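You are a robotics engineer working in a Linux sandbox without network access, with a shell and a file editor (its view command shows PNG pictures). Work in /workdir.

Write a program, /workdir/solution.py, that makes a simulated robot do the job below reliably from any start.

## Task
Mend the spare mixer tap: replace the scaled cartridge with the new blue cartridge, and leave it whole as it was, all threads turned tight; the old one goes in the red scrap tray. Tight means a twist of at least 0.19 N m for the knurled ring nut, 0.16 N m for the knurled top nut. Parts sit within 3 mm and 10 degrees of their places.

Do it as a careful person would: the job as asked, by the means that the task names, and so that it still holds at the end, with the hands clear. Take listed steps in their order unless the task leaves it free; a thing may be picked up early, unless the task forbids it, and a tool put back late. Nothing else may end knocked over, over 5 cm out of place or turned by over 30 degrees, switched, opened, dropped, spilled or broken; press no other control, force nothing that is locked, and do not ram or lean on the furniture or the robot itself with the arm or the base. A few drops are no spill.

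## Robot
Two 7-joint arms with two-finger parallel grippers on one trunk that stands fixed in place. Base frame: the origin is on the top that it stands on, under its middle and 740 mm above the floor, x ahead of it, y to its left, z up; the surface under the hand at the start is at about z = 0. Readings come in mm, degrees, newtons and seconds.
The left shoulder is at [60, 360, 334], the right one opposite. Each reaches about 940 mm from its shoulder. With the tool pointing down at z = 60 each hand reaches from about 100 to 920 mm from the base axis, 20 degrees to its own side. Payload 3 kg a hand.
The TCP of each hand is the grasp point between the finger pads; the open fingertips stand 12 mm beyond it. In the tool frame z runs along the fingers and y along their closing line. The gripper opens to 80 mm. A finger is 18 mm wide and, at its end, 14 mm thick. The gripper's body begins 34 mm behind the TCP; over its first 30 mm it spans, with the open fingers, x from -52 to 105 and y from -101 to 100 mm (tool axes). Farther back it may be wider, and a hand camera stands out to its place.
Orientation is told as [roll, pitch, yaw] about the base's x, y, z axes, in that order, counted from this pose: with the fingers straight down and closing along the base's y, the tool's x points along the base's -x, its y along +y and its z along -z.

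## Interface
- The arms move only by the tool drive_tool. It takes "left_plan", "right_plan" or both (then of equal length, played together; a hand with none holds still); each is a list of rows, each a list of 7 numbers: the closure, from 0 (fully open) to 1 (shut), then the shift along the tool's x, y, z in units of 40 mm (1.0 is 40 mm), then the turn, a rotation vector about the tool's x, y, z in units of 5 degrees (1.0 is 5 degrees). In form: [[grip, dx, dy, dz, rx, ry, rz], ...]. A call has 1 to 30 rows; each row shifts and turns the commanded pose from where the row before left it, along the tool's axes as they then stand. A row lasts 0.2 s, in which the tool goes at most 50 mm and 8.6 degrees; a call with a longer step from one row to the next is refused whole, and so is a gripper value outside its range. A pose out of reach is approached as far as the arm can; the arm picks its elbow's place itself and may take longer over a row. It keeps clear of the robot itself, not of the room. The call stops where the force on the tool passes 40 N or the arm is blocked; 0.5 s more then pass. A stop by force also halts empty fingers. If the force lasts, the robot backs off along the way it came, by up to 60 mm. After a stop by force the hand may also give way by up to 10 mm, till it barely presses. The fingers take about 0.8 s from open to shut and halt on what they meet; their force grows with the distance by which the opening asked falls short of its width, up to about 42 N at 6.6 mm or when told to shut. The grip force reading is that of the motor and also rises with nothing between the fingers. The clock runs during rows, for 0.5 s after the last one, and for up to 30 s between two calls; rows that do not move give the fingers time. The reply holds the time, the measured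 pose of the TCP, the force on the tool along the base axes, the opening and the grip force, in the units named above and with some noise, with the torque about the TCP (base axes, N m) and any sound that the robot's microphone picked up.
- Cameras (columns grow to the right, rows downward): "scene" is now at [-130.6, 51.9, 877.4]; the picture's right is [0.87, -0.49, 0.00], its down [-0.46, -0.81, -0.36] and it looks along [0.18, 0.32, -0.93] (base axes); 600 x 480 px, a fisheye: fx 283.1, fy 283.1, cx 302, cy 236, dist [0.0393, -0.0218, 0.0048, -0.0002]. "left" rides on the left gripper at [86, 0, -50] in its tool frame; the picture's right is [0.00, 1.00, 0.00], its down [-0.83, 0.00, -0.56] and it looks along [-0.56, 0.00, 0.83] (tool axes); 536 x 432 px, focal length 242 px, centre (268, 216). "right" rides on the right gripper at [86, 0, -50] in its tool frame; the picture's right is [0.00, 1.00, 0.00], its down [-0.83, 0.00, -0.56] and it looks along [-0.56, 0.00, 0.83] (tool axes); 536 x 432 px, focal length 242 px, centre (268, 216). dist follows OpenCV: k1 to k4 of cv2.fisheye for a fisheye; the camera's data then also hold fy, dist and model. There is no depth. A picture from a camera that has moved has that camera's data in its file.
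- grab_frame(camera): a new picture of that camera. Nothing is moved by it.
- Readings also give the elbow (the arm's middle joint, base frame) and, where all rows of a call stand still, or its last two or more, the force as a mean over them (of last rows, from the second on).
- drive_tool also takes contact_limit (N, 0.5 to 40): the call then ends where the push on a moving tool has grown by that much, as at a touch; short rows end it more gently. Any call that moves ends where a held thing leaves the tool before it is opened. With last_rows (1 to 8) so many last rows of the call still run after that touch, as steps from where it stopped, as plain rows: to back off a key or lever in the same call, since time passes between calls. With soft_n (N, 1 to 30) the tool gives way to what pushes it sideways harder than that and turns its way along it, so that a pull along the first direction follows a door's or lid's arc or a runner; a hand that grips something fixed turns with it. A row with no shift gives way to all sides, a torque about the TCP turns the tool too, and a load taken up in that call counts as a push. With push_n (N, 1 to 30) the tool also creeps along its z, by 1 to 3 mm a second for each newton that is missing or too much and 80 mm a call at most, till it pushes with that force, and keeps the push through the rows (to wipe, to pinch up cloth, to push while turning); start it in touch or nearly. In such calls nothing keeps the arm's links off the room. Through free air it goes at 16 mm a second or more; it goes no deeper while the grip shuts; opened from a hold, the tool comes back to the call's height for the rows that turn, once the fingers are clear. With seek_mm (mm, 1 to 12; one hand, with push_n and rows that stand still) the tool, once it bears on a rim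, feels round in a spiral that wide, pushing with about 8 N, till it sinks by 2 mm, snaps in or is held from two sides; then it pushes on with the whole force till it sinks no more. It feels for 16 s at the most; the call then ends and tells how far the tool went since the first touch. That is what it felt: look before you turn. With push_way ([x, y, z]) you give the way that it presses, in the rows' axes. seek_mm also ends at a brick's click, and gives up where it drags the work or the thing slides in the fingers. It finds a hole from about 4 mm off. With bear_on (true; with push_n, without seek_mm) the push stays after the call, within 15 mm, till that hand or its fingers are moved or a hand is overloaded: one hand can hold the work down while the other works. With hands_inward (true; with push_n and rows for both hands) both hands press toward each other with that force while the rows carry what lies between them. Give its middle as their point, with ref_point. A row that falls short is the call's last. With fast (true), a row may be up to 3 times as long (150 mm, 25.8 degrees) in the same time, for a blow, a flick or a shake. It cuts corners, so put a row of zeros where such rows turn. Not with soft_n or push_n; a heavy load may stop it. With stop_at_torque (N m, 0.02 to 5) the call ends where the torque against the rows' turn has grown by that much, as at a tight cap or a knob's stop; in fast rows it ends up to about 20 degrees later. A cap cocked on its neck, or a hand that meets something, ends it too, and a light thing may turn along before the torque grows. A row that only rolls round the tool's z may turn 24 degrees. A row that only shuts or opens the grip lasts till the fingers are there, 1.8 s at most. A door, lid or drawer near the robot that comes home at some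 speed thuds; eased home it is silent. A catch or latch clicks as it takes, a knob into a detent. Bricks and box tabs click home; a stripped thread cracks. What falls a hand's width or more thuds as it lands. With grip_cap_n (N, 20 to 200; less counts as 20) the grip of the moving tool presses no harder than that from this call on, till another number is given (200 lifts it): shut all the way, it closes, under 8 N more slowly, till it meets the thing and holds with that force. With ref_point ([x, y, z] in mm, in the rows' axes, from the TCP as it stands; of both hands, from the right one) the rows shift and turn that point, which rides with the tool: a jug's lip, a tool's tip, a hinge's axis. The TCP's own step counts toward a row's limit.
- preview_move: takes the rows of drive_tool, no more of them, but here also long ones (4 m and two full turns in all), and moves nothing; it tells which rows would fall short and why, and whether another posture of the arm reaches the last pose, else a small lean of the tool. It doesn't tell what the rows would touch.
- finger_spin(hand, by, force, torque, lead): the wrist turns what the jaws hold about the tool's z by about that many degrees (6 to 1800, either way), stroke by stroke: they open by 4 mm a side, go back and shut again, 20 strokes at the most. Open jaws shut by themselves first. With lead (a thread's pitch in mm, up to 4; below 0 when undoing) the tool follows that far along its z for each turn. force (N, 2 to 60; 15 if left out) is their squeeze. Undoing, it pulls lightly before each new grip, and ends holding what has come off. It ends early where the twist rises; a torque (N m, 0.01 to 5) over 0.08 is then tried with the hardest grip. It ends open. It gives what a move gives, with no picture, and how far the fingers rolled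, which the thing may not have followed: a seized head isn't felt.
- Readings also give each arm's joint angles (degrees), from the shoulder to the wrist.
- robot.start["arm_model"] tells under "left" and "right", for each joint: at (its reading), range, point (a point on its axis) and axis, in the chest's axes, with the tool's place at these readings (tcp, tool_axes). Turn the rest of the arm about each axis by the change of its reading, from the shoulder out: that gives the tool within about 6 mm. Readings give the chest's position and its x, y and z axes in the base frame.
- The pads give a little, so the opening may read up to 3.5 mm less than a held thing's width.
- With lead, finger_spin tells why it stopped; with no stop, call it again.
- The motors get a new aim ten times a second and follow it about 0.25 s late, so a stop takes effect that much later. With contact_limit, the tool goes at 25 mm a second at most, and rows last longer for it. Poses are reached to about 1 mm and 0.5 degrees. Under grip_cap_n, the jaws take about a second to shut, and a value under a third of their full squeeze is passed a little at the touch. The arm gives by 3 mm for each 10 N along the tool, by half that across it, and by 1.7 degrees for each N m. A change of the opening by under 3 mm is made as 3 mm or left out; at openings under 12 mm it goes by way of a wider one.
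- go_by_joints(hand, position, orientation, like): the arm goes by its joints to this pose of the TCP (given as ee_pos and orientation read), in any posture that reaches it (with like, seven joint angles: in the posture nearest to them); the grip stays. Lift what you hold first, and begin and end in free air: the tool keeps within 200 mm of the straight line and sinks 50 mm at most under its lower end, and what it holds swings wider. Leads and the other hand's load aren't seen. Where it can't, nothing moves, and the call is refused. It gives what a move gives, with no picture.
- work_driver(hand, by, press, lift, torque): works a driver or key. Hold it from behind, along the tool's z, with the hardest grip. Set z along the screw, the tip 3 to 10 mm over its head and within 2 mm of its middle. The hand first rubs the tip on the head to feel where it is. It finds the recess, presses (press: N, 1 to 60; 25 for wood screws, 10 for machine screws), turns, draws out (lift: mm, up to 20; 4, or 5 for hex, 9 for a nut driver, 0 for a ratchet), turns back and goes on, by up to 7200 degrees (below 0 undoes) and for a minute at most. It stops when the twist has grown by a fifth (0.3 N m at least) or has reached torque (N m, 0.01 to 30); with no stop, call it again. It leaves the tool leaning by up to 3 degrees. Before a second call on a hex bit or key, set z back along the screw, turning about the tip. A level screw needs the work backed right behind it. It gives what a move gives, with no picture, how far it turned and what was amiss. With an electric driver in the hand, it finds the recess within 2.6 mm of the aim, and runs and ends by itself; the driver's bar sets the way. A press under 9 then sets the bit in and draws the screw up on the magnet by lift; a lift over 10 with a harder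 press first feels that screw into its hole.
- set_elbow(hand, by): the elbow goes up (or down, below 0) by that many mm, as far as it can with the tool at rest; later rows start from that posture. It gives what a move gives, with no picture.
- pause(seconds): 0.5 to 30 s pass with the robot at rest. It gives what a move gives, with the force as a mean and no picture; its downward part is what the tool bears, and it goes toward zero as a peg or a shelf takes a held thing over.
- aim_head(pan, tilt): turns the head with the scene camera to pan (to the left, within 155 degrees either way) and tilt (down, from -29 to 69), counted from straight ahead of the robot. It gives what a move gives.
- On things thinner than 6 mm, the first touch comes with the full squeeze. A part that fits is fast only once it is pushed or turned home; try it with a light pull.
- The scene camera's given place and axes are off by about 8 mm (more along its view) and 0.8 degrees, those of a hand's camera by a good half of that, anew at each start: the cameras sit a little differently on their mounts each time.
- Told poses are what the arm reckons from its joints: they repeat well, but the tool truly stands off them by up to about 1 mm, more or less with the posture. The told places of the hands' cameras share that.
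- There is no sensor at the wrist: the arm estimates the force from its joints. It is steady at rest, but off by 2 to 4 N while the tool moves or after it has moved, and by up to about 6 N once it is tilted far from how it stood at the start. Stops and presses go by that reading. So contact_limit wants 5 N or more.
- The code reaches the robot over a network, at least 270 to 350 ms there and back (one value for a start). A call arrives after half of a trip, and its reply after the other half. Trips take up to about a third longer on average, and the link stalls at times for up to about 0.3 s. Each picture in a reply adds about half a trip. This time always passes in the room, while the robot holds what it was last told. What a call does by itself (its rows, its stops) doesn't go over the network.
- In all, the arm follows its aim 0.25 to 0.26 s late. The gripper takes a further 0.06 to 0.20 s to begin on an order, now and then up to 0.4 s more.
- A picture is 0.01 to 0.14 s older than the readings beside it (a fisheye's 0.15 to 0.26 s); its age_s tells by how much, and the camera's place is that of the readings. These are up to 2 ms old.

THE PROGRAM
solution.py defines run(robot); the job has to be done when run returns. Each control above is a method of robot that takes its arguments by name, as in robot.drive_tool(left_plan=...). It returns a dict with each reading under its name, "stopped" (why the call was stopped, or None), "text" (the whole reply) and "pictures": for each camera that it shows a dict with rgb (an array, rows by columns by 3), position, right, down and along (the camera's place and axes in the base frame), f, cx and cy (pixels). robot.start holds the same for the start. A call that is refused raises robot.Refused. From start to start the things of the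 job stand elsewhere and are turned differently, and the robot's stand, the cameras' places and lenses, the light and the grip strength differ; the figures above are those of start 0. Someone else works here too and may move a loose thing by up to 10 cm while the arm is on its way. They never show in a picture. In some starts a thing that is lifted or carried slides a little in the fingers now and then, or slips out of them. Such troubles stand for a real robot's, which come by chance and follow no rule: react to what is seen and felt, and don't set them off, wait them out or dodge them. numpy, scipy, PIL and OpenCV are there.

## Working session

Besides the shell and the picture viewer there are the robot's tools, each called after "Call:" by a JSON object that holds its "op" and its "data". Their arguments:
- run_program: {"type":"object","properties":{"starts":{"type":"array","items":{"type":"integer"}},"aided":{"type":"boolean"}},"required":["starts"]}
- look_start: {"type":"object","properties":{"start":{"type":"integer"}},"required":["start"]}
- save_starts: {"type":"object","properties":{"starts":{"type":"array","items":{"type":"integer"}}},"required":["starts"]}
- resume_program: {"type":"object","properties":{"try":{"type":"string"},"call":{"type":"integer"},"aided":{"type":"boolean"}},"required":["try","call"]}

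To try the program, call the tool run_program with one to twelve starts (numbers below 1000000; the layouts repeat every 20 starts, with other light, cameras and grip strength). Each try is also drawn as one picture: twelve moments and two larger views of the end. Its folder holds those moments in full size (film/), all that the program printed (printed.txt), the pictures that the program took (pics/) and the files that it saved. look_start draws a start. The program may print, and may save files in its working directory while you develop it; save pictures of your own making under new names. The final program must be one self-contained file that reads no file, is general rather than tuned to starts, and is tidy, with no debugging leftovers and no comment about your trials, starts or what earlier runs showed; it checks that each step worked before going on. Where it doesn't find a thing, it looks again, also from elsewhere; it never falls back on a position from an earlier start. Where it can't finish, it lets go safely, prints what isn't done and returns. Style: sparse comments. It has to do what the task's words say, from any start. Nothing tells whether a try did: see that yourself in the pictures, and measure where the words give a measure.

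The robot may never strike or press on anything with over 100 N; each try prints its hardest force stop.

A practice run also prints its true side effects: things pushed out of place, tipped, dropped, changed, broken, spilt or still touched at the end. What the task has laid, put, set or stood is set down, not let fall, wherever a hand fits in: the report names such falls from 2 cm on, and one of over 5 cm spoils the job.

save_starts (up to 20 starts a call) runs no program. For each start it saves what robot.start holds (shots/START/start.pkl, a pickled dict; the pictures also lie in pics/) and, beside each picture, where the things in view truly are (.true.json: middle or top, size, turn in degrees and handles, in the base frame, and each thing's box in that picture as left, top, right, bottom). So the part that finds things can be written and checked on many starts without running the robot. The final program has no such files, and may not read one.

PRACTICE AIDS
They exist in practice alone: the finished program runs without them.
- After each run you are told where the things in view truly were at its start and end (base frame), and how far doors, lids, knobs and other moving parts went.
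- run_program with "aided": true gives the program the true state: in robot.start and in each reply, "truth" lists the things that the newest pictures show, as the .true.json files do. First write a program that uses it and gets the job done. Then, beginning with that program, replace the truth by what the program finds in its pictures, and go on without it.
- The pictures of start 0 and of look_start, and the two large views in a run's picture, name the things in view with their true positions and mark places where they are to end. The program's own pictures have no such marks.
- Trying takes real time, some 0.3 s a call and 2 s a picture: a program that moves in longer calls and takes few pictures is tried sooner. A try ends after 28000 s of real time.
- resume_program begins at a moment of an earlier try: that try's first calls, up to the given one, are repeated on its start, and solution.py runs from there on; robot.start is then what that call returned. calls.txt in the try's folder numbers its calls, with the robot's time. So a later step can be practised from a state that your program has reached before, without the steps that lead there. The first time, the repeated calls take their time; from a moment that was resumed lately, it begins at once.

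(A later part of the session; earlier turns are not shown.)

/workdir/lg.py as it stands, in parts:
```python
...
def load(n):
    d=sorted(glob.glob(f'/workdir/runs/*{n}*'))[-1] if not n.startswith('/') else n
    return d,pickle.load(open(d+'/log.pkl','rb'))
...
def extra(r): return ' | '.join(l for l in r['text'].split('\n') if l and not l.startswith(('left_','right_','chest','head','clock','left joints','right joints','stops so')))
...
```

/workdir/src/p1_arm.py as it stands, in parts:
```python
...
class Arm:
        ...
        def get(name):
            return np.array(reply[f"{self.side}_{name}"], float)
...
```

```bash
cd /workdir && sed -n 400,760p src/p6_job.py
```

```text
                _, yaw, lean, back, _ = grasp
                key = (lean, 0 if part.hold.turns is ROUND else yaw)
                if key not in serving:
                    serving[key] = self.serves(arm, part, yaw - facing, lean)
                if serving[key] and self.reaches(self.use(arm), part.target(yaw) + heading(yaw) * back, yaw, lean):
                    return grasp
        return None

    def shut(self, arm, part, force=200):
        before = arm.opening
        arm.drive(arm.jaws(0), grip_cap_n=force)
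        return part.width - 2.5 < arm.opening < (before - 5 if part.hold.skewed else part.width + 2.5)

    def hold(self, arm, part, pose):
        """Note that the arm holds the part that stood in this pose."""
        if part.hold.skewed:
            facing = pose[3] + wrap(arm.yaw - pose[3], 180)
            pose = np.r_[at(arm.p - part.spot(arm.yaw, facing), pose[2]), facing]
        part.offset, part.turn = arm.R.T @ (pose[:3] - arm.p) * [1, 0, 1], arm.R.T @ rot(Z * pose[3])
        arm.load, part.hang, part.raised, part.shunned = part, arm.p[2] - pose[2], 0.0, []
        part.sure = part.fallen = part.hidden = False
        self.mark(part, None)
        note("hold", part, arm)

    def seize(self, part, grasp):
        """Come down on a part, take hold and lift it a little; false where that did not work."""
        arm, yaw, lean, back, play = grasp
        tips = 12 * np.cos(np.radians(lean)) + 9 * np.sin(np.radians(abs(lean)))
        p, way = part.target(yaw) + Z * max(tips + 2 - part.grip, 0), heading(yaw) * back
        pose, above = part.pose, arm.aim_p
        if arm.feel(p + way + Z * 3, 5, 9) or back and arm.feel(p + Z * 3, 4, 9):
            part.shunned.append(grasp)
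        else:
            arm.settle(p, tool(yaw, lean))
            if self.shut(arm, part):
                self.hold(arm, part, pose)
                if not any(arm.feel(goal, 5, 25) for goal in [p + Z * 4, p + way + Z * 4] * bool(back) + [p + way + Z * 25]):
                    return True
                arm.move(at(arm.aim_p, p[2]))
                part.shunned.append(grasp)
                self.mark(part, pose)
            arm.open(min(max(arm.opening, part.width) + play, 80))
        arm.move(at(above, arm.aim_p[2]))
        arm.move(above)
        return False

    def pick(self, part, grasp):
        """Go over a part, see that it is still there, and take it; false where it is not."""
        arm, yaw, lean, back, play = grasp
        self.use(arm).open(part.gape(yaw, play))
        if not self.arrives(arm, part.target(yaw) + heading(yaw) * back + Z * 60, yaw, lean):
            part.shunned.append(grasp)
            return False
        seen = self.spy([arm.look()], part, 15)
        if seen is not None:
            off, turned = gap(seen, part.pose), abs(wrap(seen[3] - part.pose[3]))
            if off > 6 or part is not self.nut and not part.pitch and (off > 2 or turned > 4 or not part.grasp):
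                self.mark(part, seen)
            there = off < 6 and turned < 8
        else:
            # The hand's own view may be blocked: trust a part that was found unmoved after the last such miss.
            there, part.hidden = part.hidden, True
        if there and self.seize(part, grasp):
            return True
        part.sure = False
        return False

    def draw_out(self, part, margins):
        """Move a hemmed-in part to a free place by one of its spare holds; false where there is no way."""
        try:
            for part.hold in part.holds[part.pitch][1:]:
                grasp = self.choose_grasp(part, margins)
                if grasp:
                    part.held(grasp.yaw - part.pose[3], grasp.lean)
                    place = self.free_place(grasp.arm, part, grasp.lean)
                    note("draw_out", part.name, str((part.hold[:3], margins, grasp[1:], place)))
                    if place:
                        if self.pick(part, grasp):
                            self.lay_aside(grasp.arm, part, place)
                        part.sure, part.grasp = False, None
                        return True
            return False
        finally:
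            if not self.worker.load:
                part.hold = part.usual

    def meeting(self, giver, part):
        """How the other hand can take a part, held as it fell, from its top side, or None.

        Gives that hand's turn and lean against the part, its pose in the giver's axes, and the postures they start from."""
        taker, hold = self.arms[giver is self.left], part.holds[0][0]
        upright = part.turn @ part.axes
        spot = part.carried(part.foot + part.axes @ Z * (hold.grip + 1.5))
        square = bearing(upright.T @ Y) - 90 * (part.hold.turns is not ROUND)
        giving, taking = hand_points(part.width + 16), hand_points(hold.width + 16)
        for lean, turn, tilt in product((0, 15, -15, 30, -30, 42, -42), (square, square + 180), (30, 55, 5)):
            R = upright @ tool(turn, lean)
            points = np.array([taking @ R.T + spot - R[:, 2] * way for way in (0, 20, 40)])
            apart = np.linalg.norm(points[:, :, None] - giving, axis=3)
            apart[:, :FINGERS, :FINGERS] = np.inf
            if apart.min() < 13:
                continue
            across = unit(Z - R[:, 2])
            between = unit(np.cross(np.cross(across, Z + R[:, 2] + X * 0.01), across))
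            way, down = unit(taker.shoulder - giver.shoulder), rot(Y * -tilt) @ -Z
            frame = np.array([way, down, np.cross(way, down)]).T @ [across, between, np.cross(across, between)]
            postures = [arm.solve(self.MEETING - axes[:, 2] * back, axes, -30 * np.sign(arm.shoulder[1]), 0, 0.6)
                        for back in (110, 0) for arm, axes in ((giver, frame), (taker, frame @ R))]
            if all(q is not None for q in postures):
                return turn, lean, spot, R, postures[:2]
        return None

    def turn_over(self, giver, part):
        """Stand up a part that is held as it fell, by passing it to the other hand."""
        plan = self.meeting(giver, part)
        if plan is None:
            return self.lay_aside(giver, part)
        turn, lean, spot, R, postures = plan
        taker, hold = self.arms[giver is self.left], part.holds[0][0]
        leans, reached = {giver: giver.lean, taker: lean}, []
        note("plan", part.name, part.pitch, giver.side, giver.lean, turn, lean, postures[0], postures[1])
        self.use(self.left).swing(self.waiting(self.left), -25, 0, 380)
        taker.open(hold.width + 16)
        with suppress(Dropped):
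            for arm, q in zip(leans, postures):
                arm.take_posture(q)
                reached.append((arm, arm.aim_p))
            giver.settle(giver.aim_p + giver.aim_R[:, 2] * 110, giver.aim_R)
            p, R = giver.p + giver.R @ spot, giver.R @ R
            taker.settle(p - R[:, 2] * 50, R)
            if taker.thrust(50, 5, contact_limit=9):
                taker.settle(p, R)
                taker.drive(taker.jaws(0), grip_cap_n=200)
                note("handover", taker.opening, giver.opening, taker.force, giver.force)
                if abs(taker.opening - hold.width) < 3:
                    giver.open(min(giver.opening + 16, 80))
                    part.lie(0)
                    part.held(turn, lean)
                    taker.load = part
                else:
                    taker.open(min(max(taker.opening, hold.width) + 16, 80))
        for arm, p in sorted(reached, key=lambda entry: bool(entry[0].load)):
            with suppress(Dropped):
                arm.follow([(p, arm.aim_R)])
        for arm in self.arms:
            p = self.waiting(arm)
            postures = (arm.posture(p, bearing(p - arm.shoulder) + twist, leans[arm] * bool(arm.load), 0.25) for twist in (0, 90, -90, 180))
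            with suppress(Dropped):
                arm.take_posture(next(q for q in postures if q is not None))
        for arm in self.arms:
            if arm.load:
                self.lay_aside(self.use(arm), part)
        part.sure, part.fallen = False, True

    def ready(self, part):
        """Find a part, stand it up and bring it into the open as far as needed; gives the grasp to take it with."""
        for _ in range(12):
            if not part.sure or part is self.nut:
                self.search(part)
            for margins in (self.ROOMY, self.NARROW):
                grasp = self.choose_grasp(part, margins)
                note("choice", part.name, part.pitch, margins, str(grasp and grasp[1:]))
                if grasp or self.draw_out(part, margins):
                    break
            else:
                break
            if grasp and not part.pitch:
                return grasp
            if grasp and self.pick(part, grasp):
                self.turn_over(grasp.arm, part)
        raise Failed(f"the {part.name} lies where it cannot be taken")

    def take(self, part):
        """Pick a part up from the bench, upright; gives the arm that holds it."""
        for _ in range(8):
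            grasp = self.ready(part)
            if self.pick(part, grasp):
                return grasp.arm
        raise Failed(f"the {part.name} could not be picked up")

    def free_place(self, arm, part, lean):
        """The tool's place and yaw that put a part on a free place near the tap, with room for its usual hold, or None."""
        bench, fingers, usual = self.bench, hand_points(part.width + 16), part.usual
        touch, low = (-(points @ tool(0, lean).T)[:, 2].min() for points in (part.carried(), fingers))
        if low > touch + 10:
            return None
        if part.hold is not usual:
            turn = bearing(part.turn[1]) - 90
            turn -= wrap(turn, 180) * (usual.turns is not ROUND)
            fingers = np.r_[fingers, part.carried(hand_points(usual.width + 16) @ tool(turn).T + [usual.shift, 0, usual.grip])]
        free = bench.heights(part.width / 2 + 5, part.name)[::2, ::2] == 0
        places = np.c_[bench.xy[::2, ::2][free], np.full(free.sum(), max(touch, low + 1.5))]
        away, reach, left = (np.linalg.norm((places - point)[:, :2], axis=1) for point in (self.axis, arm.shoulder, self.left.shoulder))
        cost = away + 9 * np.maximum((430 if arm is self.right else 300) - reach, 0) + 9 * np.maximum(reach - 730, 0)
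        cost += 3 * np.maximum(215 - left, 0) + arm.cramped(places) ** 2 / 13
        cost[(places[:, 0] > 570) | (away > 520)] = np.inf
        order = np.argsort(cost)[:1200]
        places, cost = places[order], cost[order]
        yaws = np.arange(0, 360, 15)
        costs = np.full((len(yaws), len(places)), np.inf)
        for row, yaw in zip(costs, yaws):
            R = tool(yaw, lean)
            hand, foot = places[:, None] + fingers @ R.T, places[:, None] + part.carried() @ R.T
            clear = bench.headroom(arm.forearm(places, R)) > 20
            for margin in (8, 15, 25):
                bare = bench.under(foot, min(margin + 4, 18), part.name).max(1) == 0
                fits = clear & bare & (bench.room(hand, margin, part.name) > 5)
                row[fits] = cost[fits] - 3 * margin
        for _ in range(400):
            row, column = np.unravel_index(costs.argmin(), costs.shape)
            if not np.isfinite(costs[row, column]):
                break
            p, yaw = places[column], yaws[row]
            if self.reaches(arm, p, yaw, lean):
                return p, yaw
            costs[np.ix_(np.abs(wrap(yaws - yaw)) < 20, np.linalg.norm(places - p, axis=1) < 22)] = np.inf
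        return None

    def parking(self, arm, part, lean):
        place = self.free_place(arm, part, lean)
        if place is None:
            raise Failed(f"there is no room for the {part.name}")
        return place

    def share_out(self):
        """Choose a place on the bench for each part that comes off, the largest first."""
        self.bench.put("scrap", placed([drum(20, 0, 78)], self.tray))
        self.places = {}
        for part in (self.lever, self.dome, self.ring, self.nut):
            p, yaw = self.places[part] = self.parking(self.right, part, 0)
            fingers = box(-10, 10, -part.width / 2 - 22, part.width / 2 + 22, 0, 1)
            self.bench.put(f"place of {part.name}", placed(part.pieces + [fingers], np.r_[at(p, 0), yaw]))
        self.bench.put("scrap", [])

    def set_down(self, arm, part, p, yaw):
        """Lower the held part till it stands at p, and let go; false where something else was in the way."""
        above, slack = arm.aim_p, 25 if part.hold.skewed else 16 if part is self.lever else 10
        note("carry", part, arm)
        if arm.feel(p + Z * slack, 5, 9) or not arm.feel(p - Z * 7, 1.5):
            arm.move(above)
            return False
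        note("down", part, arm, p)
        self.mark(part, np.r_[at(arm.p + arm.R @ part.offset, self.floor(p)), bearing(arm.R @ part.turn[:, 0])])
        arm.open(min(max(arm.opening + 8, part.width + 14), 80))
        part.grasp = Grasp(arm, yaw, arm.lean)
        arm.move(p + Z * 60)
        seen = self.spy([arm.look()], part, 15)
        part.sure = seen is not None and gap(seen, part.pose) < 6
        return True

    def lay_aside(self, arm, part, place=None):
        """Stand the held part on the bench: at the place given where that is still free, else at another."""
        self.bench.put(f"place of {part.name}", [])
        for attempt in range(3):
            if attempt or not place or self.bench.under(place[0], part.width / 2 + 4) > 0 or not self.grasps(arm, part, [(*place, 0)], [arm.lean]):
                place = self.parking(arm, part, arm.lean)
            p, yaw = place
            if self.arrives(arm, p + Z * 60, yaw, arm.lean) and self.set_down(arm, part, p, yaw):
                return part.sure or self.search(part)
            self.bench.put(f"in the way of {part.name} {attempt}", [drum(40, 0, 80) + at(p, 0)])
        raise Failed(f"the {part.name} could not be set down")


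class Mender(Handler):
    """The work at the tap. A hand's twist is its turn from the line of its arm; it grows as a nut is tightened."""

    STROKE, TIGHT_END, LOOSE_END = 264.0, 92.0, -172.0

    def over_tap(self, opening, twist=None, height=175):
        arm = self.use(self.right)
        if gap(arm.aim_p, self.axis) > 5 or abs(arm.lean) > 1:
            self.go(arm, at(self.axis, height), self.azimuth - (self.TIGHT_END if twist is None else twist))
        else:
            arm.move(at(self.axis, max(height, arm.aim_p[2])))
        arm.drive(arm.jaws(opening) + (arm.roll(twist - self.twist()) if twist is not None else []))
        return arm

    def twist(self):
        return wrap(self.azimuth - self.right.yaw + 40) - 40

    def standing(self, part, press=7):
        """How high above its seat the fingertips feel a part on the tap, or None where it is not there."""
        arm = self.over_tap(part.probe, height=200 if part in (self.old, self.new) else 175)
        home = part.seat + part.height + 12 + self.level
        if not arm.feel(at(self.axis, home + 6), 5, 9):
            arm.feel(at(self.axis, home - 4), 1.2, 7)
        if arm.p[2] < home - 2.5:
            arm.move(at(self.axis, 175))
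            return None
        if press > 7:
            arm.feel(at(self.axis, home - 14), 1.5, press)
            note("press", part, arm)
        part.raised = arm.p[2] - home
        note("standing", part.name, part.raised)
        arm.move(at(self.axis, max(175, arm.p[2] + 15)))
        return part.raised

    def feel_tap(self):
        """Find the tap's axis by gripping the top nut from two sides, and its height by touching it."""
        nut, self.level = self.nut, 0.0
        arm = self.over_tap(nut.width + 14, self.TIGHT_END - 90)
        for twist in (self.TIGHT_END - 90, self.TIGHT_END):
            arm.move(at(self.axis, 160))
            arm.move(arm.aim_p, self.azimuth - twist)
            arm.settle(at(self.axis, nut.seat + nut.grip + 0.5), tool(self.azimuth - twist))
            if not self.shut(arm, nut):
                raise Failed("the top nut was missed")
            arm.drive(arm.still(4))
            across = arm.R[:, 1] * [1, 1, 0]
            self.axis = self.axis + across * (across @ (arm.p - self.axis))
            arm.open(nut.width + 14)
        self.level = self.standing(nut) or 0.0
        note("axis", self.axis - self.tap[:3])

    def regrip(self, part, z, twist, force=200):
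        """Let go of a part on the tap, turn the hand to this twist and take hold again."""
        arm = self.right
        rows = arm.jaws(part.width + 12) + arm.rows([(at(self.axis, z), tool(arm.yaw))]) + arm.roll(twist - self.twist())
        arm.settle(at(self.axis, z), tool(self.azimuth - twist), rows)
        if not self.shut(arm, part, force):
            raise Failed(f"the {part.name} was missed")

    def unscrew(self, part, strokes):
        """Undo a nut; from so many strokes on, try with a light pull whether it has come off."""
        pitch, z = (1.0, 147.3 + max(part.raised, 0)) if part is self.nut else (1.5, 110.8)
        advance = pitch * self.STROKE / 360
        arm = self.over_tap(part.width + 12, self.TIGHT_END)
        for stroke in range(1, 12):
            self.regrip(part, z, self.TIGHT_END)
            arm.drive(arm.roll(-self.STROKE, -advance) + arm.still(2))
            if stroke >= strokes:
                before = arm.p[2]
                arm.drive(arm.rows([(arm.aim_p + Z * 3, arm.aim_R)]) + arm.still(3))
                if arm.p[2] - before > 2.0 and not arm.feel(arm.aim_p + Z * 14, 4, 10):
                    return self.hold(arm, part, np.r_[arm.p - Z * part.grip, 0])
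            z = min(z + advance, part.rest + part.grip) if part is self.nut else z
        raise Failed(f"the {part.name} does not come off")

    def lever_angle(self):
        """The bearing of the lever, seen from straight above the tap."""
        self.over_tap(80)
        views = self.views_of(self.axis, 3 if self.lever.fallen else 2, 0, ((235, 0), (280, 0)))
        angles = self.spout + (np.arange(0, 360, 4) if self.lever.fallen else np.arange(-12, 13, 3))
        angle, share = bar_angle(views, at(self.axis, self.lever.seat + self.lever.raised - 2), angles)
        note("bar", self.lever, None, np.r_[0, 0, 0, angle], share)
        return angle if share > 0.3 else self.spout

    def lift_off(self, part):
        """Take hold of a part that lies loose or is pushed onto the tap, and draw it up."""
        arm, yaw, lean = self.use(self.right), self.azimuth - self.TIGHT_END, 0
        facing = self.spout + 90 if part is not self.lever else self.lever_angle() if part.fallen else self.spout
        self.mark(part, np.r_[at(self.axis, part.seat + part.raised), facing])
        if part is self.lever:
            yaw = next(yaw for yaw in facing + np.array([0, 180]) if arm.posture(at(self.axis, 150), yaw) is not None)
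        elif part is not self.dome:
            self.chart_tap(None)
            arm, yaw, lean = (self.choose_grasp(part) or (arm, yaw, lean))[:3]
        self.go(self.use(arm), at(self.axis, 175 + part.raised), yaw, lean)
        arm.open(part.width + 14)
        if not self.seize(part, Grasp(arm, yaw, lean)):
            raise Failed(f"the {part.name} was missed")
```

```bash
cd /workdir && sed -n 760,1040p src/p6_job.py
```

```text
            raise Failed(f"the {part.name} was missed")

    def clear_tap(self, arm, part):
        self.chart_tap({self.nut: self.lever, self.lever: self.dome, self.dome: self.ring, self.ring: self.new}.get(part))
        arm.move(at(arm.aim_p, part.grip + (118 if part in (self.old, self.new) else 158)))
        if arm is self.right and abs(arm.lean) < 1 and self.twist() < -100:
            arm.drive(arm.roll(-40 - self.twist()))

    def fell_on_tap(self, part):
        """After a drop: true where the part is on the tap, else it is looked for."""
        note("dropped", part, self.worker)
        self.worker.move(at(self.worker.aim_p, max(self.worker.aim_p[2], 120)))
        if not part.pitch and gap(part.pose, self.axis) < 130 and self.standing(part) is not None:
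            self.chart_tap(part)
            return True
        with suppress(Failed):
            self.search(part)
        return False

    def remove(self, part, strokes=0):
        """Take a part off the tap and stand it on the bench."""
        for _ in range(4):
            try:
                if part in (self.nut, self.ring):
                    self.unscrew(part, strokes)
                else:
                    self.lift_off(part)
                self.clear_tap(self.worker, part)
                return self.lay_aside(self.worker, part, self.places.pop(part, None))
            except Dropped:
                strokes = 1
                if not self.fell_on_tap(part):
                    return
        raise Failed(f"the {part.name} keeps slipping")

    def find_tray(self, views):
        """Correct the tray's pose by new pictures; true where it has stayed in its place."""
        rough, score = spot(views, "red", 10, 55, 35, self.tray, 130)
        starts = [self.tray] + [np.r_[rough, yaw] for yaw in (0, 45, 90, 135)]
        pose, share = locate(views, TRAY, "red", starts, [10, 10, 0, 30], (10, 6, 3, 2))
        note("tray", views, pose, self.tray, score, share)
        stayed = gap(pose, self.tray) < 10
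        if share > 0.15:
            self.tray = pose
            self.bench.put("tray", placed(TRAY_SHELL, pose))
        return stayed and share > 0.15

    def bin_old(self, arm):
        old = self.old
        for _ in range(4):
            for p, yaw in islice(self.goals(arm, old, 0, arm.lean), 80):
                if self.reaches(arm, p, yaw, arm.lean) and self.arrives(arm, p + Z * 80, yaw, arm.lean):
                    break
            else:
                self.lay_aside(arm, old)
                arm = self.take(old)
                continue
            if self.find_tray([arm.look()]) and self.set_down(arm, old, p, yaw):
                return
            self.find_tray(self.views_of(self.tray))
        raise Failed("the old cartridge could not be put in the tray")

    def scrap(self, inside=True):
        """Draw the old cartridge out, or take it from where it lies, and set it down in the tray."""
        for _ in range(4):
            try:
                if inside:
                    self.lift_off(self.old)
                    self.clear_tap(self.worker, self.old)
                else:
                    self.take(self.old)
                return self.bin_old(self.worker)
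            except Dropped:
                inside = self.fell_on_tap(self.old)
        raise Failed("the old cartridge keeps slipping")

    def empty_tap(self):
        """Scrap the old cartridge; where it has fallen out of reach, it is left till the bench is clearer."""
        try:
            self.scrap()
        except Failed:
            if self.worker.load or self.standing(self.old) is not None:
                raise

    def check_tray(self):
        """See that the old cartridge is in the tray."""
        self.find_tray(self.search(self.old))
        if self.floor(self.old.pose[:3]) != 4:
            self.scrap(False)

    def lower(self, arm, part):
        """Lower the held part till it touches; gives how high above its rest it is then."""
        arm.feel(at(arm.aim_p, part.rest + part.hang - 3.5), 2, 7)
        note("lower", part, arm)
        return arm.p[2] - part.hang - part.rest

    def fit_on(self, arm, part):
        """Put the held part on the tap and let go; false, with the part still held, where it does not go on."""
        turn, lean = arm.yaw - bearing(arm.aim_R @ part.turn[:, 0]), arm.lean
        for p, yaw in self.goals(arm, part, turn, lean):
            above = at(self.axis, 155) - tool(yaw, lean) @ part.offset
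            if self.reaches(arm, p, yaw, lean) and self.arrives(arm, above + Z * 3, yaw, lean):
                break
        else:
            return False
        start = above - Z * 42 * (part is self.new)
        if arm.feel(start, 5, 9):
            arm.move(above + Z * 3)
            return False
        arm.settle(start, tool(yaw, lean))
        note("carry", part, arm)
        height = self.lower(arm, part)
        for _ in range(3):
            if height < 2 or part is self.new and height < 22:
                break
            arm.push(arm.still(2), 8, seek_mm=5)
            note("seek", part, arm)
            arm.move(arm.aim_p + Z)
            height, before = self.lower(arm, part), height
            if before - height < 1.5:
                break
        for twiddle in (4, -4, 8, -8) if part is self.lever else ():
            if 9 < height < 22:
                arm.move(arm.aim_p + Z * 2, yaw + twiddle)
                height = self.lower(arm, part)
        too_high = height > (9 if part is self.lever else part.entry - part.rest - 3)
        if too_high and not arm.feel(arm.aim_p + Z * 8, 2, 12):
            arm.move(above + Z * 3)
            return False
        part.pose = np.r_[at(self.axis, part.rest + height), arm.yaw - turn]
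        arm.open(part.width + 12)
        arm.move(at(arm.aim_p, 175))
        return True

    def seat_cartridge(self):
        """Turn the cartridge, where its lug lies on the tap's rim, till it drops into the slot."""
        new = self.new
        for attempt in range(4):
            height = self.standing(new)
            if height is None or height < 3:
                return height is not None
            new.pose = np.r_[at(self.axis, new.seat + height), new.pose[3]]
            if attempt:
                new.pose[3] = lug_angle(self.views_of(self.axis), new.pose)
            turn = wrap(self.spout + 90 - new.pose[3])
            arm = self.over_tap(new.width + 12, turn / 2 - 40)
            self.regrip(new, new.pose[2] + new.grip, turn / 2 - 40)
            for twiddle in (0, 11, -11, 22, -22, 33, -33):
                arm.move(at(self.axis, new.pose[2] + new.grip + 2.5))
                arm.drive(arm.roll(twiddle - turn / 2 - 40 - self.twist()))
                if self.lower(arm, new) < 5:
                    break
            arm.open(new.width + 12)
        return False

    def resists(self, twist):
        """Turn on slowly, three times; true where the nut stops the hand with this twist more often than not."""
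        arm = self.right
        stops = [not arm.drive(arm.roll(33, 0, 3), stop_at_torque=twist) for _ in range(3)]
        note("torque", str(stops), self.twist())
        return sum(stops) >= 2

    def screw(self, part):
        """Run a nut down briskly, then slowly till it proves tight in two grips running."""
        pitch, strokes, angle, lowest, force, need = (1.0, 5, 264, 147.3, 200, 0.16) if part is self.nut else (1.5, 4, 240, 111.8, 28, 0.19)
        arm, z, proofs = self.over_tap(part.width + 12), part.rest + part.grip, 0
        for stroke in range(strokes):
            self.regrip(part, z, self.LOOSE_END, force)
            if stroke == 0:
                arm.move(arm.aim_p - Z * 1.5)
            arm.drive(arm.roll(angle, pitch * angle / 360) + arm.still(2))
            z = max(z - pitch * angle / 360, lowest)
        for _ in range(7):
            self.regrip(part, lowest, self.LOOSE_END, force)
            watch = {"stop_at_torque": 0.35} if part is self.ring else {}
            arm.drive(arm.roll(160, 0.3 * pitch, 6 if watch else 10), **watch)
            proofs = proofs + 1 if self.resists(need + 0.08) else 0
            if proofs == 2:
                break
        arm.open(part.width + 12)
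        return proofs == 2

    def make_fast(self, part):
        """Bring a part that lies on the tap home, and feel whether it is."""
        if part is self.new:
            return self.seat_cartridge()
        if part in (self.nut, self.ring) and not self.screw(part):
            return False
        height = self.standing(part, 28 if part is self.dome else 7)
        return height is not None and height < 2 and not (part is self.lever and part.fallen)

    def centre_lever(self):
        """Turn the lever, which the tightening drags along within its play, back over the spout."""
        lever, arm = self.lever, self.right
        for _ in range(2):
            off = wrap(self.lever_angle() - self.spout)
            if abs(off) < 1.7:
                return
            yaw = next(yaw for yaw in self.spout + np.array([0, 180]) if arm.posture(at(self.axis, 150), yaw) is not None)
            self.go(arm, at(self.axis, 175), yaw)
            arm.open(lever.width + 14)
            arm.settle(at(self.axis, lever.seat + lever.grip + 1), tool(yaw))
            if self.shut(arm, lever, 20):
                arm.drive(arm.roll(off, 0, 0.7) + arm.still(2), stop_at_torque=0.4)
            arm.open(lever.width + 14)

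    def rescue(self):
        """See to the parts that have been dropped, while the tap is low and leaves most room."""
        for part in (self.ring, self.dome, self.lever, self.nut):
            if part.grasp is None:
                try:
                    self.ready(part)
                except Failed:
                    if self.worker.load:
                        raise

    def install(self, part):
        for _ in range(5):
            try:
                arm = self.take(part)
                if not self.fit_on(arm, part):
                    self.lay_aside(arm, part)
                    continue
            except Dropped:
                if not self.fell_on_tap(part):
                    continue
            self.chart_tap(part)
            if self.make_fast(part):
                part.fallen = False
                return self.mark(part, None)
            self.remove(part, 1)
        raise Failed(f"the {part.name} did not go on")

    def steps(self):
        yield "finding the things of the job", self.survey
        yield "choosing places for the parts", self.share_out
        yield "feeling the tap", self.feel_tap
        for part, strokes in ((self.nut, 5), (self.lever, 0), (self.dome, 0), (self.ring, 4)):
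            yield f"taking off the {part.name}", partial(self.remove, part, strokes)
        yield "taking out the old cartridge", self.empty_tap
        yield "standing dropped parts up", self.rescue
        for part in (self.new, self.ring, self.dome, self.lever, self.nut):
            yield f"fitting the {part.name}", partial(self.install, part)
        yield "setting the lever straight", self.centre_lever
        yield "seeing the old cartridge into the tray", self.check_tray

    def withdraw(self):
        """Set down what is still held, and lift the open hand clear."""
        arm = self.worker
        if arm.load:
            with suppress(Failed, self.robot.Refused):
                self.lay_aside(arm, arm.load)
        with suppress(Failed, self.robot.Refused):
            if arm.load:
                arm.feel(at(arm.aim_p, 5), 3, 7)
        with suppress(Failed, self.robot.Refused):
            arm.open(min(arm.opening + 12, 80))
            arm.move(at(arm.aim_p, max(arm.aim_p[2], 220)))


def run(robot):
    mender = Mender(robot)
    steps = list(mender.steps())
    try:
        while steps:
            steps[0][1]()
            steps.pop(0)
        print("The tap is mended.")
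    except (Failed, robot.Refused) as trouble:
        print(f"Stopped: {trouble}. Not done:", "; ".join(name for name, _ in steps))
    finally:
        mender.withdraw()
```

```bash
cd /workdir && python nts.py 047 160 | tail -60; cat lg.py; cat runs/047_start187/printed.txt | tail; python lg.py 047_start187 205 247 | cut -c1-260
```

```text
  471 go False 
  475 go False 
  480 go False 
  484 go False 
  489 go False 
  492 go False 
  496 go False 
  500 go False 
  505 go False 
  509 go False 
  514 go False 
  517 go False 
  521 go False 
  525 go False 
  530 go False 
  534 go False 
  539 go False 
  711 spy lever v1 0.06p0e[ 63.1 -59.2] 0.02p0e[ 91.2 -57. ] 0.01p0e[ 81.3 -39. ] moved93 tilt0
  723 spy lever v2 1.04p0e[-0.8 0.1] 0.61p0e[ -17. -165.2] 0.61p0e[ 34.9 -100.6] moved93 tilt0
  779 carry lever r at[231.9 45.8 170.8] lean-15 w37.2 inhand[10.6 -1. 20.8] tilt24 
  780 lower lever h18.1 d[0.1 1.3] F[0.3 2.3 1. ] 
  781 seek lever h15.3 d[3. 2.6] F[-1.5 1.7 1.7] went: [3.2, 1.1, -2.5] | : it sank and bears again, or is held from two sides; the commanded pose is now the meas
  783 lower lever h15.4 d[3. 3.1] F[-0.9 -1.1 0.6] 
  784 seek lever h14.7 d[2.4 1.4] F[ 0.7 0.2 -1. ] went: [-0.7, -1.7, -0.4] | : it sank and bears again, or is held from two sides; the commanded pose is now the 
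  786 lower lever h14.5 d[2.1 2.1] F[0.3 0. 0.4] 
  788 lower lever h14.6 d[2.4 2.2] F[ 0. -0.3 -0.1] 
  790 lower lever h14.5 d[2.5 1.9] F[-0.5 -0.5 0.5] 
  792 lower lever h15.0 d[2.5 2.1] F[-2.2 1. 1.1] 
  794 lower lever h15.0 d[2.8 2. ] F[-0.3 0. 0.9] 
  805 carry lever r at[310.2 359.6 77.8] lean-16 w37.2 inhand[ 8.1 -0.5 18.3] tilt18 
  832 lower lever h12.6 d[0.8 0.4] F[ 0.8 -1. 0. ] 
  833 seek lever h-0.1 d[ 1. -0.8] F[-1.6 1.2 0.3] went: [0.5, -1.6, 0.1] | : it sank and bears again, or is held from two sides; the commanded pose is now the me
  880 carry top nut r at[231.6 45. 169.2] lean-0 w22.8 inhand[-0.3 0.1 7.2] tilt0 
  T 3 3 3 3
== 047_start189
  390 lower lever h13.8 d[-0. -0.8] F[ 0. 0. -1.3] 
  391 seek lever h0.2 d[-0.1 -2.4] F[-0.3 0.2 -2.1] went: [-0.3, -2.1, -12.9] | : it sank and bears again, or is held from two sides; the commanded pose is now th
  T 3 3 3 3
== 047_start190
  245 choice new cartridge 0 [20 15 10 5] None
  247 draw_out new cartridge ((62, 9.5, 0), (20, 15, 10, 5), (np.float64(525.5), -15, 0, 16), (array([310., 60., 62.]), np.int64(120)))
  254 spy new cartridge v1 moved0 tilt0
  267 choice new cartridge 0 [20 15 10 5] None
  269 draw_out new cartridge ((62, 9.5, 0), (20, 15, 10, 5), (np.float64(525.5), -15, 0, 16), (array([310., 60., 62.]), np.int64(120)))
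  277 spy new cartridge v1 moved0 tilt0
  324 lower new cartridge h27.3 d[ 0.2 -0.3] F[-0.1 1.2 -0.6] 
  325 seek new cartridge h0.2 d[ 1.1 -1. ] F[-1.9 0.7 0.4] went: [1.0, -0.9, 0.1] | : it sank and bears again, or is held from two sides; the commanded pose is no
  418 lower dome h16.5 d[1.4 0.4] F[-1.7 -2.3 0.1] 
  419 seek dome h0.2 d[0.7 0.2] F[-2.5 0.7 0. ] went: [-0.5, 0.0, -15.9] | : it sank and bears again, or is held from two sides; the commanded pose is now the mea
  453 lower lever h13.1 d[ 0.3 -0.1] F[-1.8 -0.3 -1. ] 
  454 seek lever h0.1 d[ 0.9 -2.1] F[-1.5 1.7 0.6] went: [0.9, -2.1, 0.2] | : it sank and bears again, or is held from two sides; the commanded pose is now the me
  T 3 3 2 3
== 047_start193
  143 carry lever r at[160.8 179.6 75.3] lean0 w37.4 inhand[ 1. 0.1 10.3] tilt7 
  228 hold old cartridge l at[281.6 345.2 120.2] lean30 w24.8 inhand[-7.5 -0.1 10.9] tilt0 
  237 carry old cartridge l at[281.8 588.4 132.3] lean30 w24.8 inhand[-9.5 0.4 14.5] tilt1 
  239 down old cartridge 4.5
  270 hold new cartridge l at[124.7 562.3 49.6] lean30 w24.8 inhand[-6.5 -0.7 11.9] tilt0 
  289 go False 
  T 3 3 3 3
"""lg.py RUNDIR [from to] [filter]: compact call log"""
import sys,pickle,glob,numpy as np,re
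np.set_printoptions(suppress=True,precision=1,linewidth=200)
def load(n):
    d=sorted(glob.glob(f'/workdir/runs/*{n}*'))[-1] if not n.startswith('/') else n
    return d,pickle.load(open(d+'/log.pkl','rb'))
SH={'blue cartridge':'new','loose chrome lever':'lev','chrome dome':'dome','knurled top nut':'nut','red scrap tray':'tray','knurled ring nut':'ring'}
def short(n):
    return SH.get(n) or ('ring' if 'ring' in n and 'nut' in n else 'old' if 'cartridge' in n else None)
def extra(r): return ' | '.join(l for l in r['text'].split('\n') if l and not l.startswith(('left_','right_','chest','head','clock','left joints','right joints','stops so')))
def line(i,e,tr=True):
    r=e.get('reply',{}); st='/'.join(s for s in e['stack'] if s not in('mend','drive','<listcomp>','<genexpr>','call'))[-62:]
    if e['call']=='grab_frame':
        return f"{i} LOOK {st} "+(' '.join(f"{short(t['name'])}{np.array(t['centre']).astype(int)}y{t['yaw']:.0f}t{t['tilt']}" for t in r.get('truth',[]) if short(t['name']) and 'centre' in t) if tr else '')
    if e['call']=='preview_move': return f"{i} prev {st} {'NO' if 'fall short' in r['text'] else 'ok'}"
    s='left' if 'left_plan' in e['kw'] or e['kw'].get('hand')=='left' else 'right'
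    if 'clock' not in r: return f"{i} {e['call']} {st} refused"
    g=lambda k:np.array(r[f'{s}_{k}'])
    return f"{i} {r['clock']:.0f}s {s[0]} {st} {g('ee_pos')} y{g('orientation')[2]:.0f} w{g('opening'):.1f} F{np.round(g('wrist_force')).astype(int)} T{g('torque')[2]:.2f} {'STOP ' if r['stopped'] else ''}{extra(r)[:110]}"
if __name__=='__main__':
    d,D=load(sys.argv[1]); L=D['log']
    a,b=(int(sys.argv[2]),int(sys.argv[3])) if len(sys.argv)>3 else (-12,0)
    if a<0: a,b=len(L)+a,len(L)+b
    for i in range(max(a,0),min(b,len(L))):
        l=line(i,L[i])
        if len(sys.argv)<5 or re.search(sys.argv[4],l): print(l)
Stopped: the arm did not get where it was sent. Not done: taking out the old cartridge; standing dropped parts up; fitting the new cartridge; fitting the ring nut; fitting the dome; fitting the lever; fitting the top nut; setting the lever straight; seeing the old cartridge into the tray
205 374s r remove:ring nut/lay_aside:ring nut/set_down:ring nut/feel/move [100.9 109.5  24.6] y-165 w45.8 F[ 0 -1  0] T-0.10 
206 376s r remove:ring nut/lay_aside:ring nut/set_down:ring nut/feel/move [100.  109.3  14.6] y-165 w45.8 F[0 0 0] T0.10 STOP stopped in row 9 (right hand): the force on the tool changed by as much as was asked; the commanded pose now l
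207 378s r remove:ring nut/lay_aside:ring nut/set_down:ring nut/open [100.  109.3  14.5] y-165 w59.8 F[1 0 0] T0.11 
208 379s r remove:ring nut/lay_aside:ring nut/set_down:ring nut/move [101.1 109.5  74.2] y-165 w59.8 F[ 1  0 -2] T-0.12 
209 380s r remove:ring nut/lay_aside:ring nut/set_down:ring nut/look [100.8 109.9  74. ] y-165 w59.8 F[ 0  0 -2] T-0.10 
210 LOOK remove:ring nut/lay_aside:ring nut/set_down:ring nut/look new[384 281  36]y162t0 lev[151 179   8]y1t0 ring[100 110   8]y100t0 dome[160  90  14]y-71t0 nut[179 250   8]y-86t0
211 384s r rap/lift_off:old cartridge/choose_grasp:old cartridge/use/move [100.3 109.6 239.6] y-165 w59.8 F[ 0 -1 -2] T0.09 
212 391s r _off:old cartridge/choose_grasp:old cartridge/use/swing/follow [422.3  55.5 379.1] y49 w59.8 F[ 0  0 -1] T-0.04 
213 392s r _off:old cartridge/choose_grasp:old cartridge/use/swing/follow [456.7  35.4 379.4] y45 w59.8 F[ 1  0 -1] T0.17 
214 394s r _off:old cartridge/choose_grasp:old cartridge/use/take_posture [ 502.  -199.2  409.7] y20 w59.8 F[ 0  0 -1] T0.02 
215 396s l _off:old cartridge/choose_grasp:old cartridge/use/take_posture [-237.6  786.   380.3] y125 w80.0 F[1 2 0] T-0.01 
216 prev ff:old cartridge/choose_grasp:old cartridge/reaches/course/can ok
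217 prev empty_tap/scrap/lift_off:old cartridge/go/arrives/course/can ok
218 403s l empty_tap/scrap/lift_off:old cartridge/go/arrives/follow [280.3 343.1 190.3] y-8 w80.0 F[0 2 0] T0.15 
219 410s l pty_tap/scrap/lift_off:old cartridge/go/arrives/retrace/follow [-238.8  785.8  380.2] y125 w80.0 F[ 0  4 -1] T0.12 
220 prev empty_tap/scrap/lift_off:old cartridge/go/arrives/course/can ok
221 417s l empty_tap/scrap/lift_off:old cartridge/go/arrives/follow [309.6 403.5 213.2] y6 w80.0 F[0 1 2] T0.10 
222 418s l empty_tap/scrap/lift_off:old cartridge/go/arrives/follow [280.5 343.2 190.9] y-8 w80.0 F[0 2 0] T0.17 
223 425s l pty_tap/scrap/lift_off:old cartridge/go/arrives/retrace/follow [-238.9  785.7  381. ] y123 w80.0 F[-2  3  0] T0.09 
224 426s l pty_tap/scrap/lift_off:old cartridge/go/arrives/retrace/follow [-238.6  785.7  380.6] y125 w80.0 F[0 2 0] T0.11 
225 prev empty_tap/scrap/lift_off:old cartridge/go/arrives/course/can NO
226 prev empty_tap/scrap/lift_off:old cartridge/go/arrives/course/can ok
227 434s l empty_tap/scrap/lift_off:old cartridge/go/arrives/follow [297.4 371.2 202. ] y-1 w80.0 F[1 1 0] T0.08 
228 435s l empty_tap/scrap/lift_off:old cartridge/go/arrives/follow [280.9 342.4 190.8] y-8 w80.0 F[ 1 -2  0] T0.02 
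229 442s l pty_tap/scrap/lift_off:old cartridge/go/arrives/retrace/follow [-207.1  795.   381.6] y121 w80.0 F[0 1 0] T0.09 
230 443s l pty_tap/scrap/lift_off:old cartridge/go/arrives/retrace/follow [-238.5  786.3  381.3] y125 w80.0 F[0 2 0] T0.10 
231 prev empty_tap/scrap/lift_off:old cartridge/go/arrives/course/can ok
232 450s l empty_tap/scrap/lift_off:old cartridge/go/arrives/follow [296.1 371.2 202.9] y-1 w80.0 F[-1  0  1] T0.02 
233 451s l empty_tap/scrap/lift_off:old cartridge/go/arrives/follow [280.  342.4 191.3] y-8 w80.0 F[2 1 2] T0.11 
234 458s l pty_tap/scrap/lift_off:old cartridge/go/arrives/retrace/follow [-207.   795.1  382.2] y121 w80.0 F[0 1 0] T0.23 
235 459s l pty_tap/scrap/lift_off:old cartridge/go/arrives/retrace/follow [-238.7  785.9  382.2] y125 w80.0 F[0 0 1] T0.07 
236 460s l tap/standing:old cartridge/over_tap/use/park_left/swing/follow [-238.8  786.5  382.1] y125 w80.0 F[0 1 1] T0.07 
237 462s l tap/standing:old cartridge/over_tap/use/park_left/take_posture [-408.9  752.9  258.9] y140 w80.0 F[0 2 2] T0.19 
238 prev mpty_tap/standing:old cartridge/over_tap/go/arrives/course/can ok
239 466s r empty_tap/standing:old cartridge/over_tap/go/arrives/follow [282.7 345.3 211.1] y-20 w59.8 F[0 0 0] T0.00 
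240 468s r empty_tap/standing:old cartridge/over_tap/go/arrives/follow [282.4 345.6 199.4] y-20 w59.8 F[1 0 0] T-0.07 
241 469s r empty_tap/standing:old cartridge/over_tap [282.4 345.5 199.3] y-20 w0.0 F[1 0 0] T-0.07 
242 472s r empty_tap/standing:old cartridge/feel/move [282.8 345.3 160.2] y-20 w0.0 F[1 0 0] T0.06 
243 474s r empty_tap/standing:old cartridge/feel/move [282.8 345.9 154.9] y-20 w0.0 F[ 0 -1  0] T0.09 STOP stopped in row 9 (right hand): the force on the tool changed by as much as was asked; the commanded pose now l
244 476s r empty_tap/standing:old cartridge/move [282.6 344.  174.2] y-20 w0.0 F[ 0 -2 -1] T0.03 
245 477s r withdraw/open [282.6 344.2 174.7] y-20 w12.2 F[ 0 -1 -1] T0.00 
246 478s r withdraw/move [283.  343.6 219.6] y-20 w12.2 F[ 0  0 -2] T0.03 
```

```bash
cd /workdir && cat > t43.py <<'EOF'
import sys
from lg import *
d,D=load(sys.argv[1]); L=D['log']
for i in map(int,sys.argv[2:]):
    e=L[i]; r=e['reply']
    print(i,e['call'],e['stack'][-4:])
    for s in('left','right'):
        if s+'_plan' in e['kw'] or e['kw'].get('hand')==s:
            if 'clock' in r: print('  ',r[s+'_ee_pos'],r[s+'_orientation'],r[s+'_joint angles'])
            if s+'_plan' in e['kw']: print('   rows',len(e['kw'][s+'_plan']),np.round(e['kw'][s+'_plan'][-1],2))
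    print('  ',extra(r)[:400])
print(D['start']['arm_model']['left']['range'] if 'start' in D else D.keys())
EOF
python t43.py 047_start187 216 217 218 221 222 225 227 228; grep -n "choice\|go" runs/047_start187/notes.txt | head -20; python t43.py 047_start193 286 287 288 289
```

```text
216 preview_move ['choose_grasp:old cartridge', 'reaches', 'course', 'can']
   rows 20 [ 0.  -0.7  0.   1.1 -0.   0.   0. ]
   every row is in reach
217 preview_move ['go', 'arrives', 'course', 'can']
   rows 20 [ 0.  -0.1  0.   0.2 -0.   0.   0. ]
   every row is in reach
218 drive_tool ['go', 'arrives', 'follow', 'drive']
   [280.3, 343.1, 190.3] [0.2, 29.5, -7.6] [-41.3, -38.5, 52.0, 164.7, 24.1, 75.1, -25.1]
   rows 29 [ 0.   0.2 -0.7  0.5 -0.7  0.3  1.3]
   
221 drive_tool ['go', 'arrives', 'follow', 'drive']
   [309.6, 403.5, 213.2] [-0.1, 29.9, 6.4] [-55.5, -32.4, 48.4, 158.1, 18.2, 76.9, -21.2]
   rows 30 [ 0.   0.2 -0.8  0.5 -0.7  0.   1.2]
   
222 drive_tool ['go', 'arrives', 'follow', 'drive']
   [280.5, 343.2, 190.9] [0.1, 29.6, -7.6] [-40.8, -37.9, 51.2, 164.6, 23.6, 75.1, -24.6]
   rows 2 [ 0.   0.2 -0.7  0.5 -0.7  0.   1.2]
   
225 preview_move ['go', 'arrives', 'course', 'can']
   rows 24 [ 0.  0.  0.  0. -0.  0.  0.]
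   left hand would fall short: row 18, 19, 20 (row 18: the arm would meet the robot's body; short by 32.0 mm and 6.0 degrees; another posture of the arm reaches the last pose)
227 drive_tool ['go', 'arrives', 'follow', 'drive']
   [297.4, 371.2, 202.0] [-0.1, 29.6, -0.7] [-49.0, -35.9, 50.6, 161.4, 21.5, 76.1, -23.7]
   rows 30 [ 0.   0.2 -0.8  0.5 -0.7  0.   1.2]
   
228 drive_tool ['go', 'arrives', 'follow', 'drive']
   [280.9, 342.4, 190.8] [0.1, 29.6, -7.8] [-41.3, -38.5, 52.1, 164.5, 24.2, 75.3, -25.3]
   rows 1 [ 0.   0.2 -0.7  0.5 -0.7  0.   1.2]
   
[[-164.0, 164.0], [-99.0, 99.0], [-164.0, 164.0], [6.0, 174.0], [-164.0, 164.0], [-33.0, 179.0], [-209.0, 119.0]]
23:219 go False 
24:223 go False 
25:229 go False 
26:234 go False 
286 go_by_joints ['over_tap', 'use', 'park_left', 'take_posture']
   [-407.7, 753.6, 258.3] [0.1, 0.0, 140.0] [-135.8, 15.0, -4.4, 110.0, 1.2, 55.0, -0.7]
   
287 preview_move ['go', 'arrives', 'course', 'can']
   rows 19 [0.2 0.  0.  0.3 0.  0.  0. ]
   every row is in reach
288 drive_tool ['go', 'arrives', 'follow', 'drive']
   [279.5, 344.0, 209.0] [-0.3, -0.1, -19.3] [60.6, 42.7, 17.0, 75.2, -12.8, 64.3, 98.3]
   rows 18 [0.2 1.  0.4 0.3 0.  0.  0.5]
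   
289 drive_tool ['arrives', 'retrace', 'follow', 'drive']
   [501.9, -199.4, 409.1] [-0.1, 0.3, 19.9] [17.3, -15.9, 2.4, 124.4, 0.6, 71.8, -0.5]
   rows 17 [ 0.2  0.3 -0.7  0.   0.   0.  -0.5]
   
[[-164.0, 164.0], [-99.0, 99.0], [-164.0, 164.0], [6.0, 174.0], [-164.0, 164.0], [-33.0, 179.0], [-209.0, 119.0]]
```

```bash
cd /workdir && python nts.py 047_start183 200; cat runs/047_start183/printed.txt; python nts.py 047_start188 200 | head -40;  python nts.py 047_start186 200
```

```text
== 047_start183
  268 lower new cartridge h27.9 d[0.2 0.2] F[ 1.3 -2.5 0.7] 
  269 seek new cartridge h0.1 d[-0.4 -0.8] F[ 1.8 -1. 1.7] went: [-0.8, -1.3, 0.3] | : it sank and bears again, or is held from two sides; the commanded pose is now the measured one
  390 dropped lever r at[208.4 98.8 159.3] lean-1 w0.0 inhand[ 89.9 20.6 150.4] tilt0 
  403 spy lever v1 1.06p0e[-1.1 0.7] 0.97p180e[ 0.4 -0.2] 0.79p0e[109. 64.6] moved91 tilt0
  427 choice lever 0 [20 15 10 5] None
  427 choice lever 0 [ 0 -5 -10] None
  429 draw_out lever ((14, 20, 70), (0, -5, -10), (np.float64(149.90895804154033), 42, 0, 8), (array([160. , 140. , 17.11]), np.int64(15)))
  444 dropped lever r at[174.3 72.4 29.2] lean42 w0.0 inhand[32.8 31.1 58. ] tilt0 
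  457 spy lever v1 1.19p0e[-0.1 -0.6] 1.06p180e[-0.7 0.6] 0.67p0e[116.8 124.4] moved70 tilt0
  481 choice lever 0 [20 15 10 5] None
  483 draw_out lever ((14, 20, 45), (20, 15, 10, 5), (np.float64(341.7722603607998), 0, 0, 16), (array([150., 150., 14.]), np.int64(135)))
  493 hold lever r at[184.3 48.2 13.5] lean-0 w29.6 inhand[-35.6 -12.7 5.6] tilt0 
  498 carry lever r at[150.7 150. 73.7] lean-0 w22.3 inhand[-34.8 -0.1 3.7] tilt11 
  504 spy lever v1 1.06p0e[ 0.1 -0.2] moved11 tilt0
  517 spy lever v2 1.21p0e[-0.1 0.2] 0.42p0e[ 23.6 -25.6] 0.39p0e[109.6 -66.5] moved11 tilt0
  542 hold lever r at[127.5 174.4 14.8] lean-0 w36.8 inhand[2.3 0.9 6.8] tilt0 
  553 lower lever h15.3 d[-0.1 0.4] F[-0.4 -2.8 1.4] 
  554 seek lever h-0.2 d[-2.4 -2.4] F[ 0.5 -1.6 0.5] went: [-2.4, -2.5, -14.8] | : it sank and bears again, or is held from two sides; the commanded pose is now the measured one
  576 spy top nut v2 1.10p0e[0.1 0.5] 0.42p0e[110. 58.3] 0.35p0e[111.4 -50.5] moved23 tilt0
  597 carry top nut r at[282.5 44.7 171.3] lean-15 w22.6 inhand[ 3.5 0.6 12.8] tilt2 
  598 lower top nut h4.4 d[ 0.1 -0.1] F[ 1.4 -0.6 -0.6] 
  599 seek top nut h4.4 d[-0. -0.3] F[ 0.7 -0.6 -0.3] went: [-0.1, -0.2, 0.0] | : it sank and bears again, or is held from two sides; the commanded pose is now the measured one
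  601 lower top nut h4.4 d[0.2 0. ] F[ 0.8 -0.8 0.2] 
  608 dropped top nut r at[130.5 79.6 135.9] lean-16 w0.0 inhand[ 53.9 -214.5 882.9] tilt123 heard: thud
  614 spy top nut v1 0.51p0e[-465.2 482.4] 0.41p0e[-479.2 232.9] 0.40p0e[-475. 342.3] moved666 tilt90
  620 spy top nut v2 0.62p180e[-416.9 527.7] 0.57p0e[-470.6 477. ] 0.48p180e[-476.2 475.2] moved666 tilt90
  626 spy top nut v3 0.62p180e[-416.9 527.7] 0.47p0e[-470.7 476.7] 0.42p0e[-480. 343.4] moved666 tilt90
  632 spy top nut v4 0.47p0e[-470.6 476.8] 0.44p0e[-479.9 340.5] 0.43p0e[-479.6 233.8] moved666 tilt90
  638 spy top nut v5 0.48p0e[-471.9 476.8] 0.43p0e[-480. 340.3] 0.40p180e[-409.5 304.4] moved666 tilt90
  644 spy top nut v1 0.53p0e[-469.9 476.9] 0.47p0e[-479.3 233. ] 0.41p180e[-465.9 482.2] moved666 tilt90
  650 spy top nut v2 0.58p180e[-416.9 527.3] 0.54p0e[-470.5 477. ] 0.47p0e[-479.9 343.9] moved666 tilt90
  656 spy top nut v3 0.58p180e[-416.9 527.3] 0.50p0e[-471.1 476.4] 0.44p0e[-479.9 343.4] moved666 tilt90
  662 spy top nut v4 0.50p0e[-471. 476.7] 0.44p0e[-480. 341.1] 0.42p0e[-479.7 233.7] moved666 tilt90
  668 spy top nut v5 0.46p0e[-472. 476.7] 0.44p0e[-480. 340.8] 0.38p180e[-474.7 473.4] moved666 tilt90
  T 3 3
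Stopped: the top nut was not found. Not done: fitting the top nut; setting the lever straight; seeing the old cartridge into the tray
== 047_start188
  205 dropped ring nut r at[285.3 190.1 130.8] lean-0 w0.0 inhand[-11.8 128.6 123. ] tilt0 
  212 spy ring nut v1 1.57p0e[-1. -0.7] 1.27p180e[2. 3.3] 0.46p0e[-224.9 -167.9] moved129 tilt0
  266 choice ring nut 0 [20 15 10 5] None
  268 draw_out ring nut ((14.5, 45.7, 6), (20, 15, 10, 5), (np.float64(165.0), 30, 0, 16), (array([290. , 420. , 16.89]), np.int64(255)))
  300 go False 
  303 go False 
  307 go False 
  310 go False 
  314 go False 
  318 go False 
  323 go False 
  326 go False 
  330 go False 
  333 go False 
  337 go False 
  341 go False 
  346 go False 
  349 go False 
  353 go False 
  357 go False 
  362 go False 
  366 go False 
  371 go False 
  375 go False 
  380 go False 
  383 go False 
  387 go False 
  391 go False 
  396 go False 
  400 go False 
  405 go False 
  409 go False 
  414 go False 
  418 go False 
  423 go False 
  426 go False 
  430 go False 
  434 go False 
  439 go False 
== 047_start186
  377 lower dome h2.9 d[ 0.6 -0.2] F[ 1.3 -0.4 2.9] 
  378 seek dome h3.0 d[ 1.2 -1.1] F[2.3 1.3 2.6] went: [0.3, -1.1, 0.3] | : it sank and bears again, or is held from two sides; the commanded pose is now the measured one
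  380 lower dome h2.7 d[ 1.5 -0.7] F[1.4 0.1 0.9] 
  411 carry lever r at[281.9 44.7 168.7] lean-0 w37.2 inhand[-0.2 0.2 7.7] tilt3 
  452 carry top nut r at[282.5 44.4 168.6] lean-0 w22.8 inhand[-0.6 -0.1 8.6] tilt0 
  453 lower top nut h2.6 d[ 0.5 -0.2] F[1.2 0.6 1.8] 
  454 seek top nut h2.6 d[ 0.5 -0.2] F[ 1.2 -0.1 1.2] went: [0.0, 0.0, -0.1] | : it sank and bears again, or is held from two sides; the commanded pose is now the measured one
  456 lower top nut h2.5 d[0.6 0.1] F[ 1.3 -0.6 -0.1] 
  T 3 3 3 3
```

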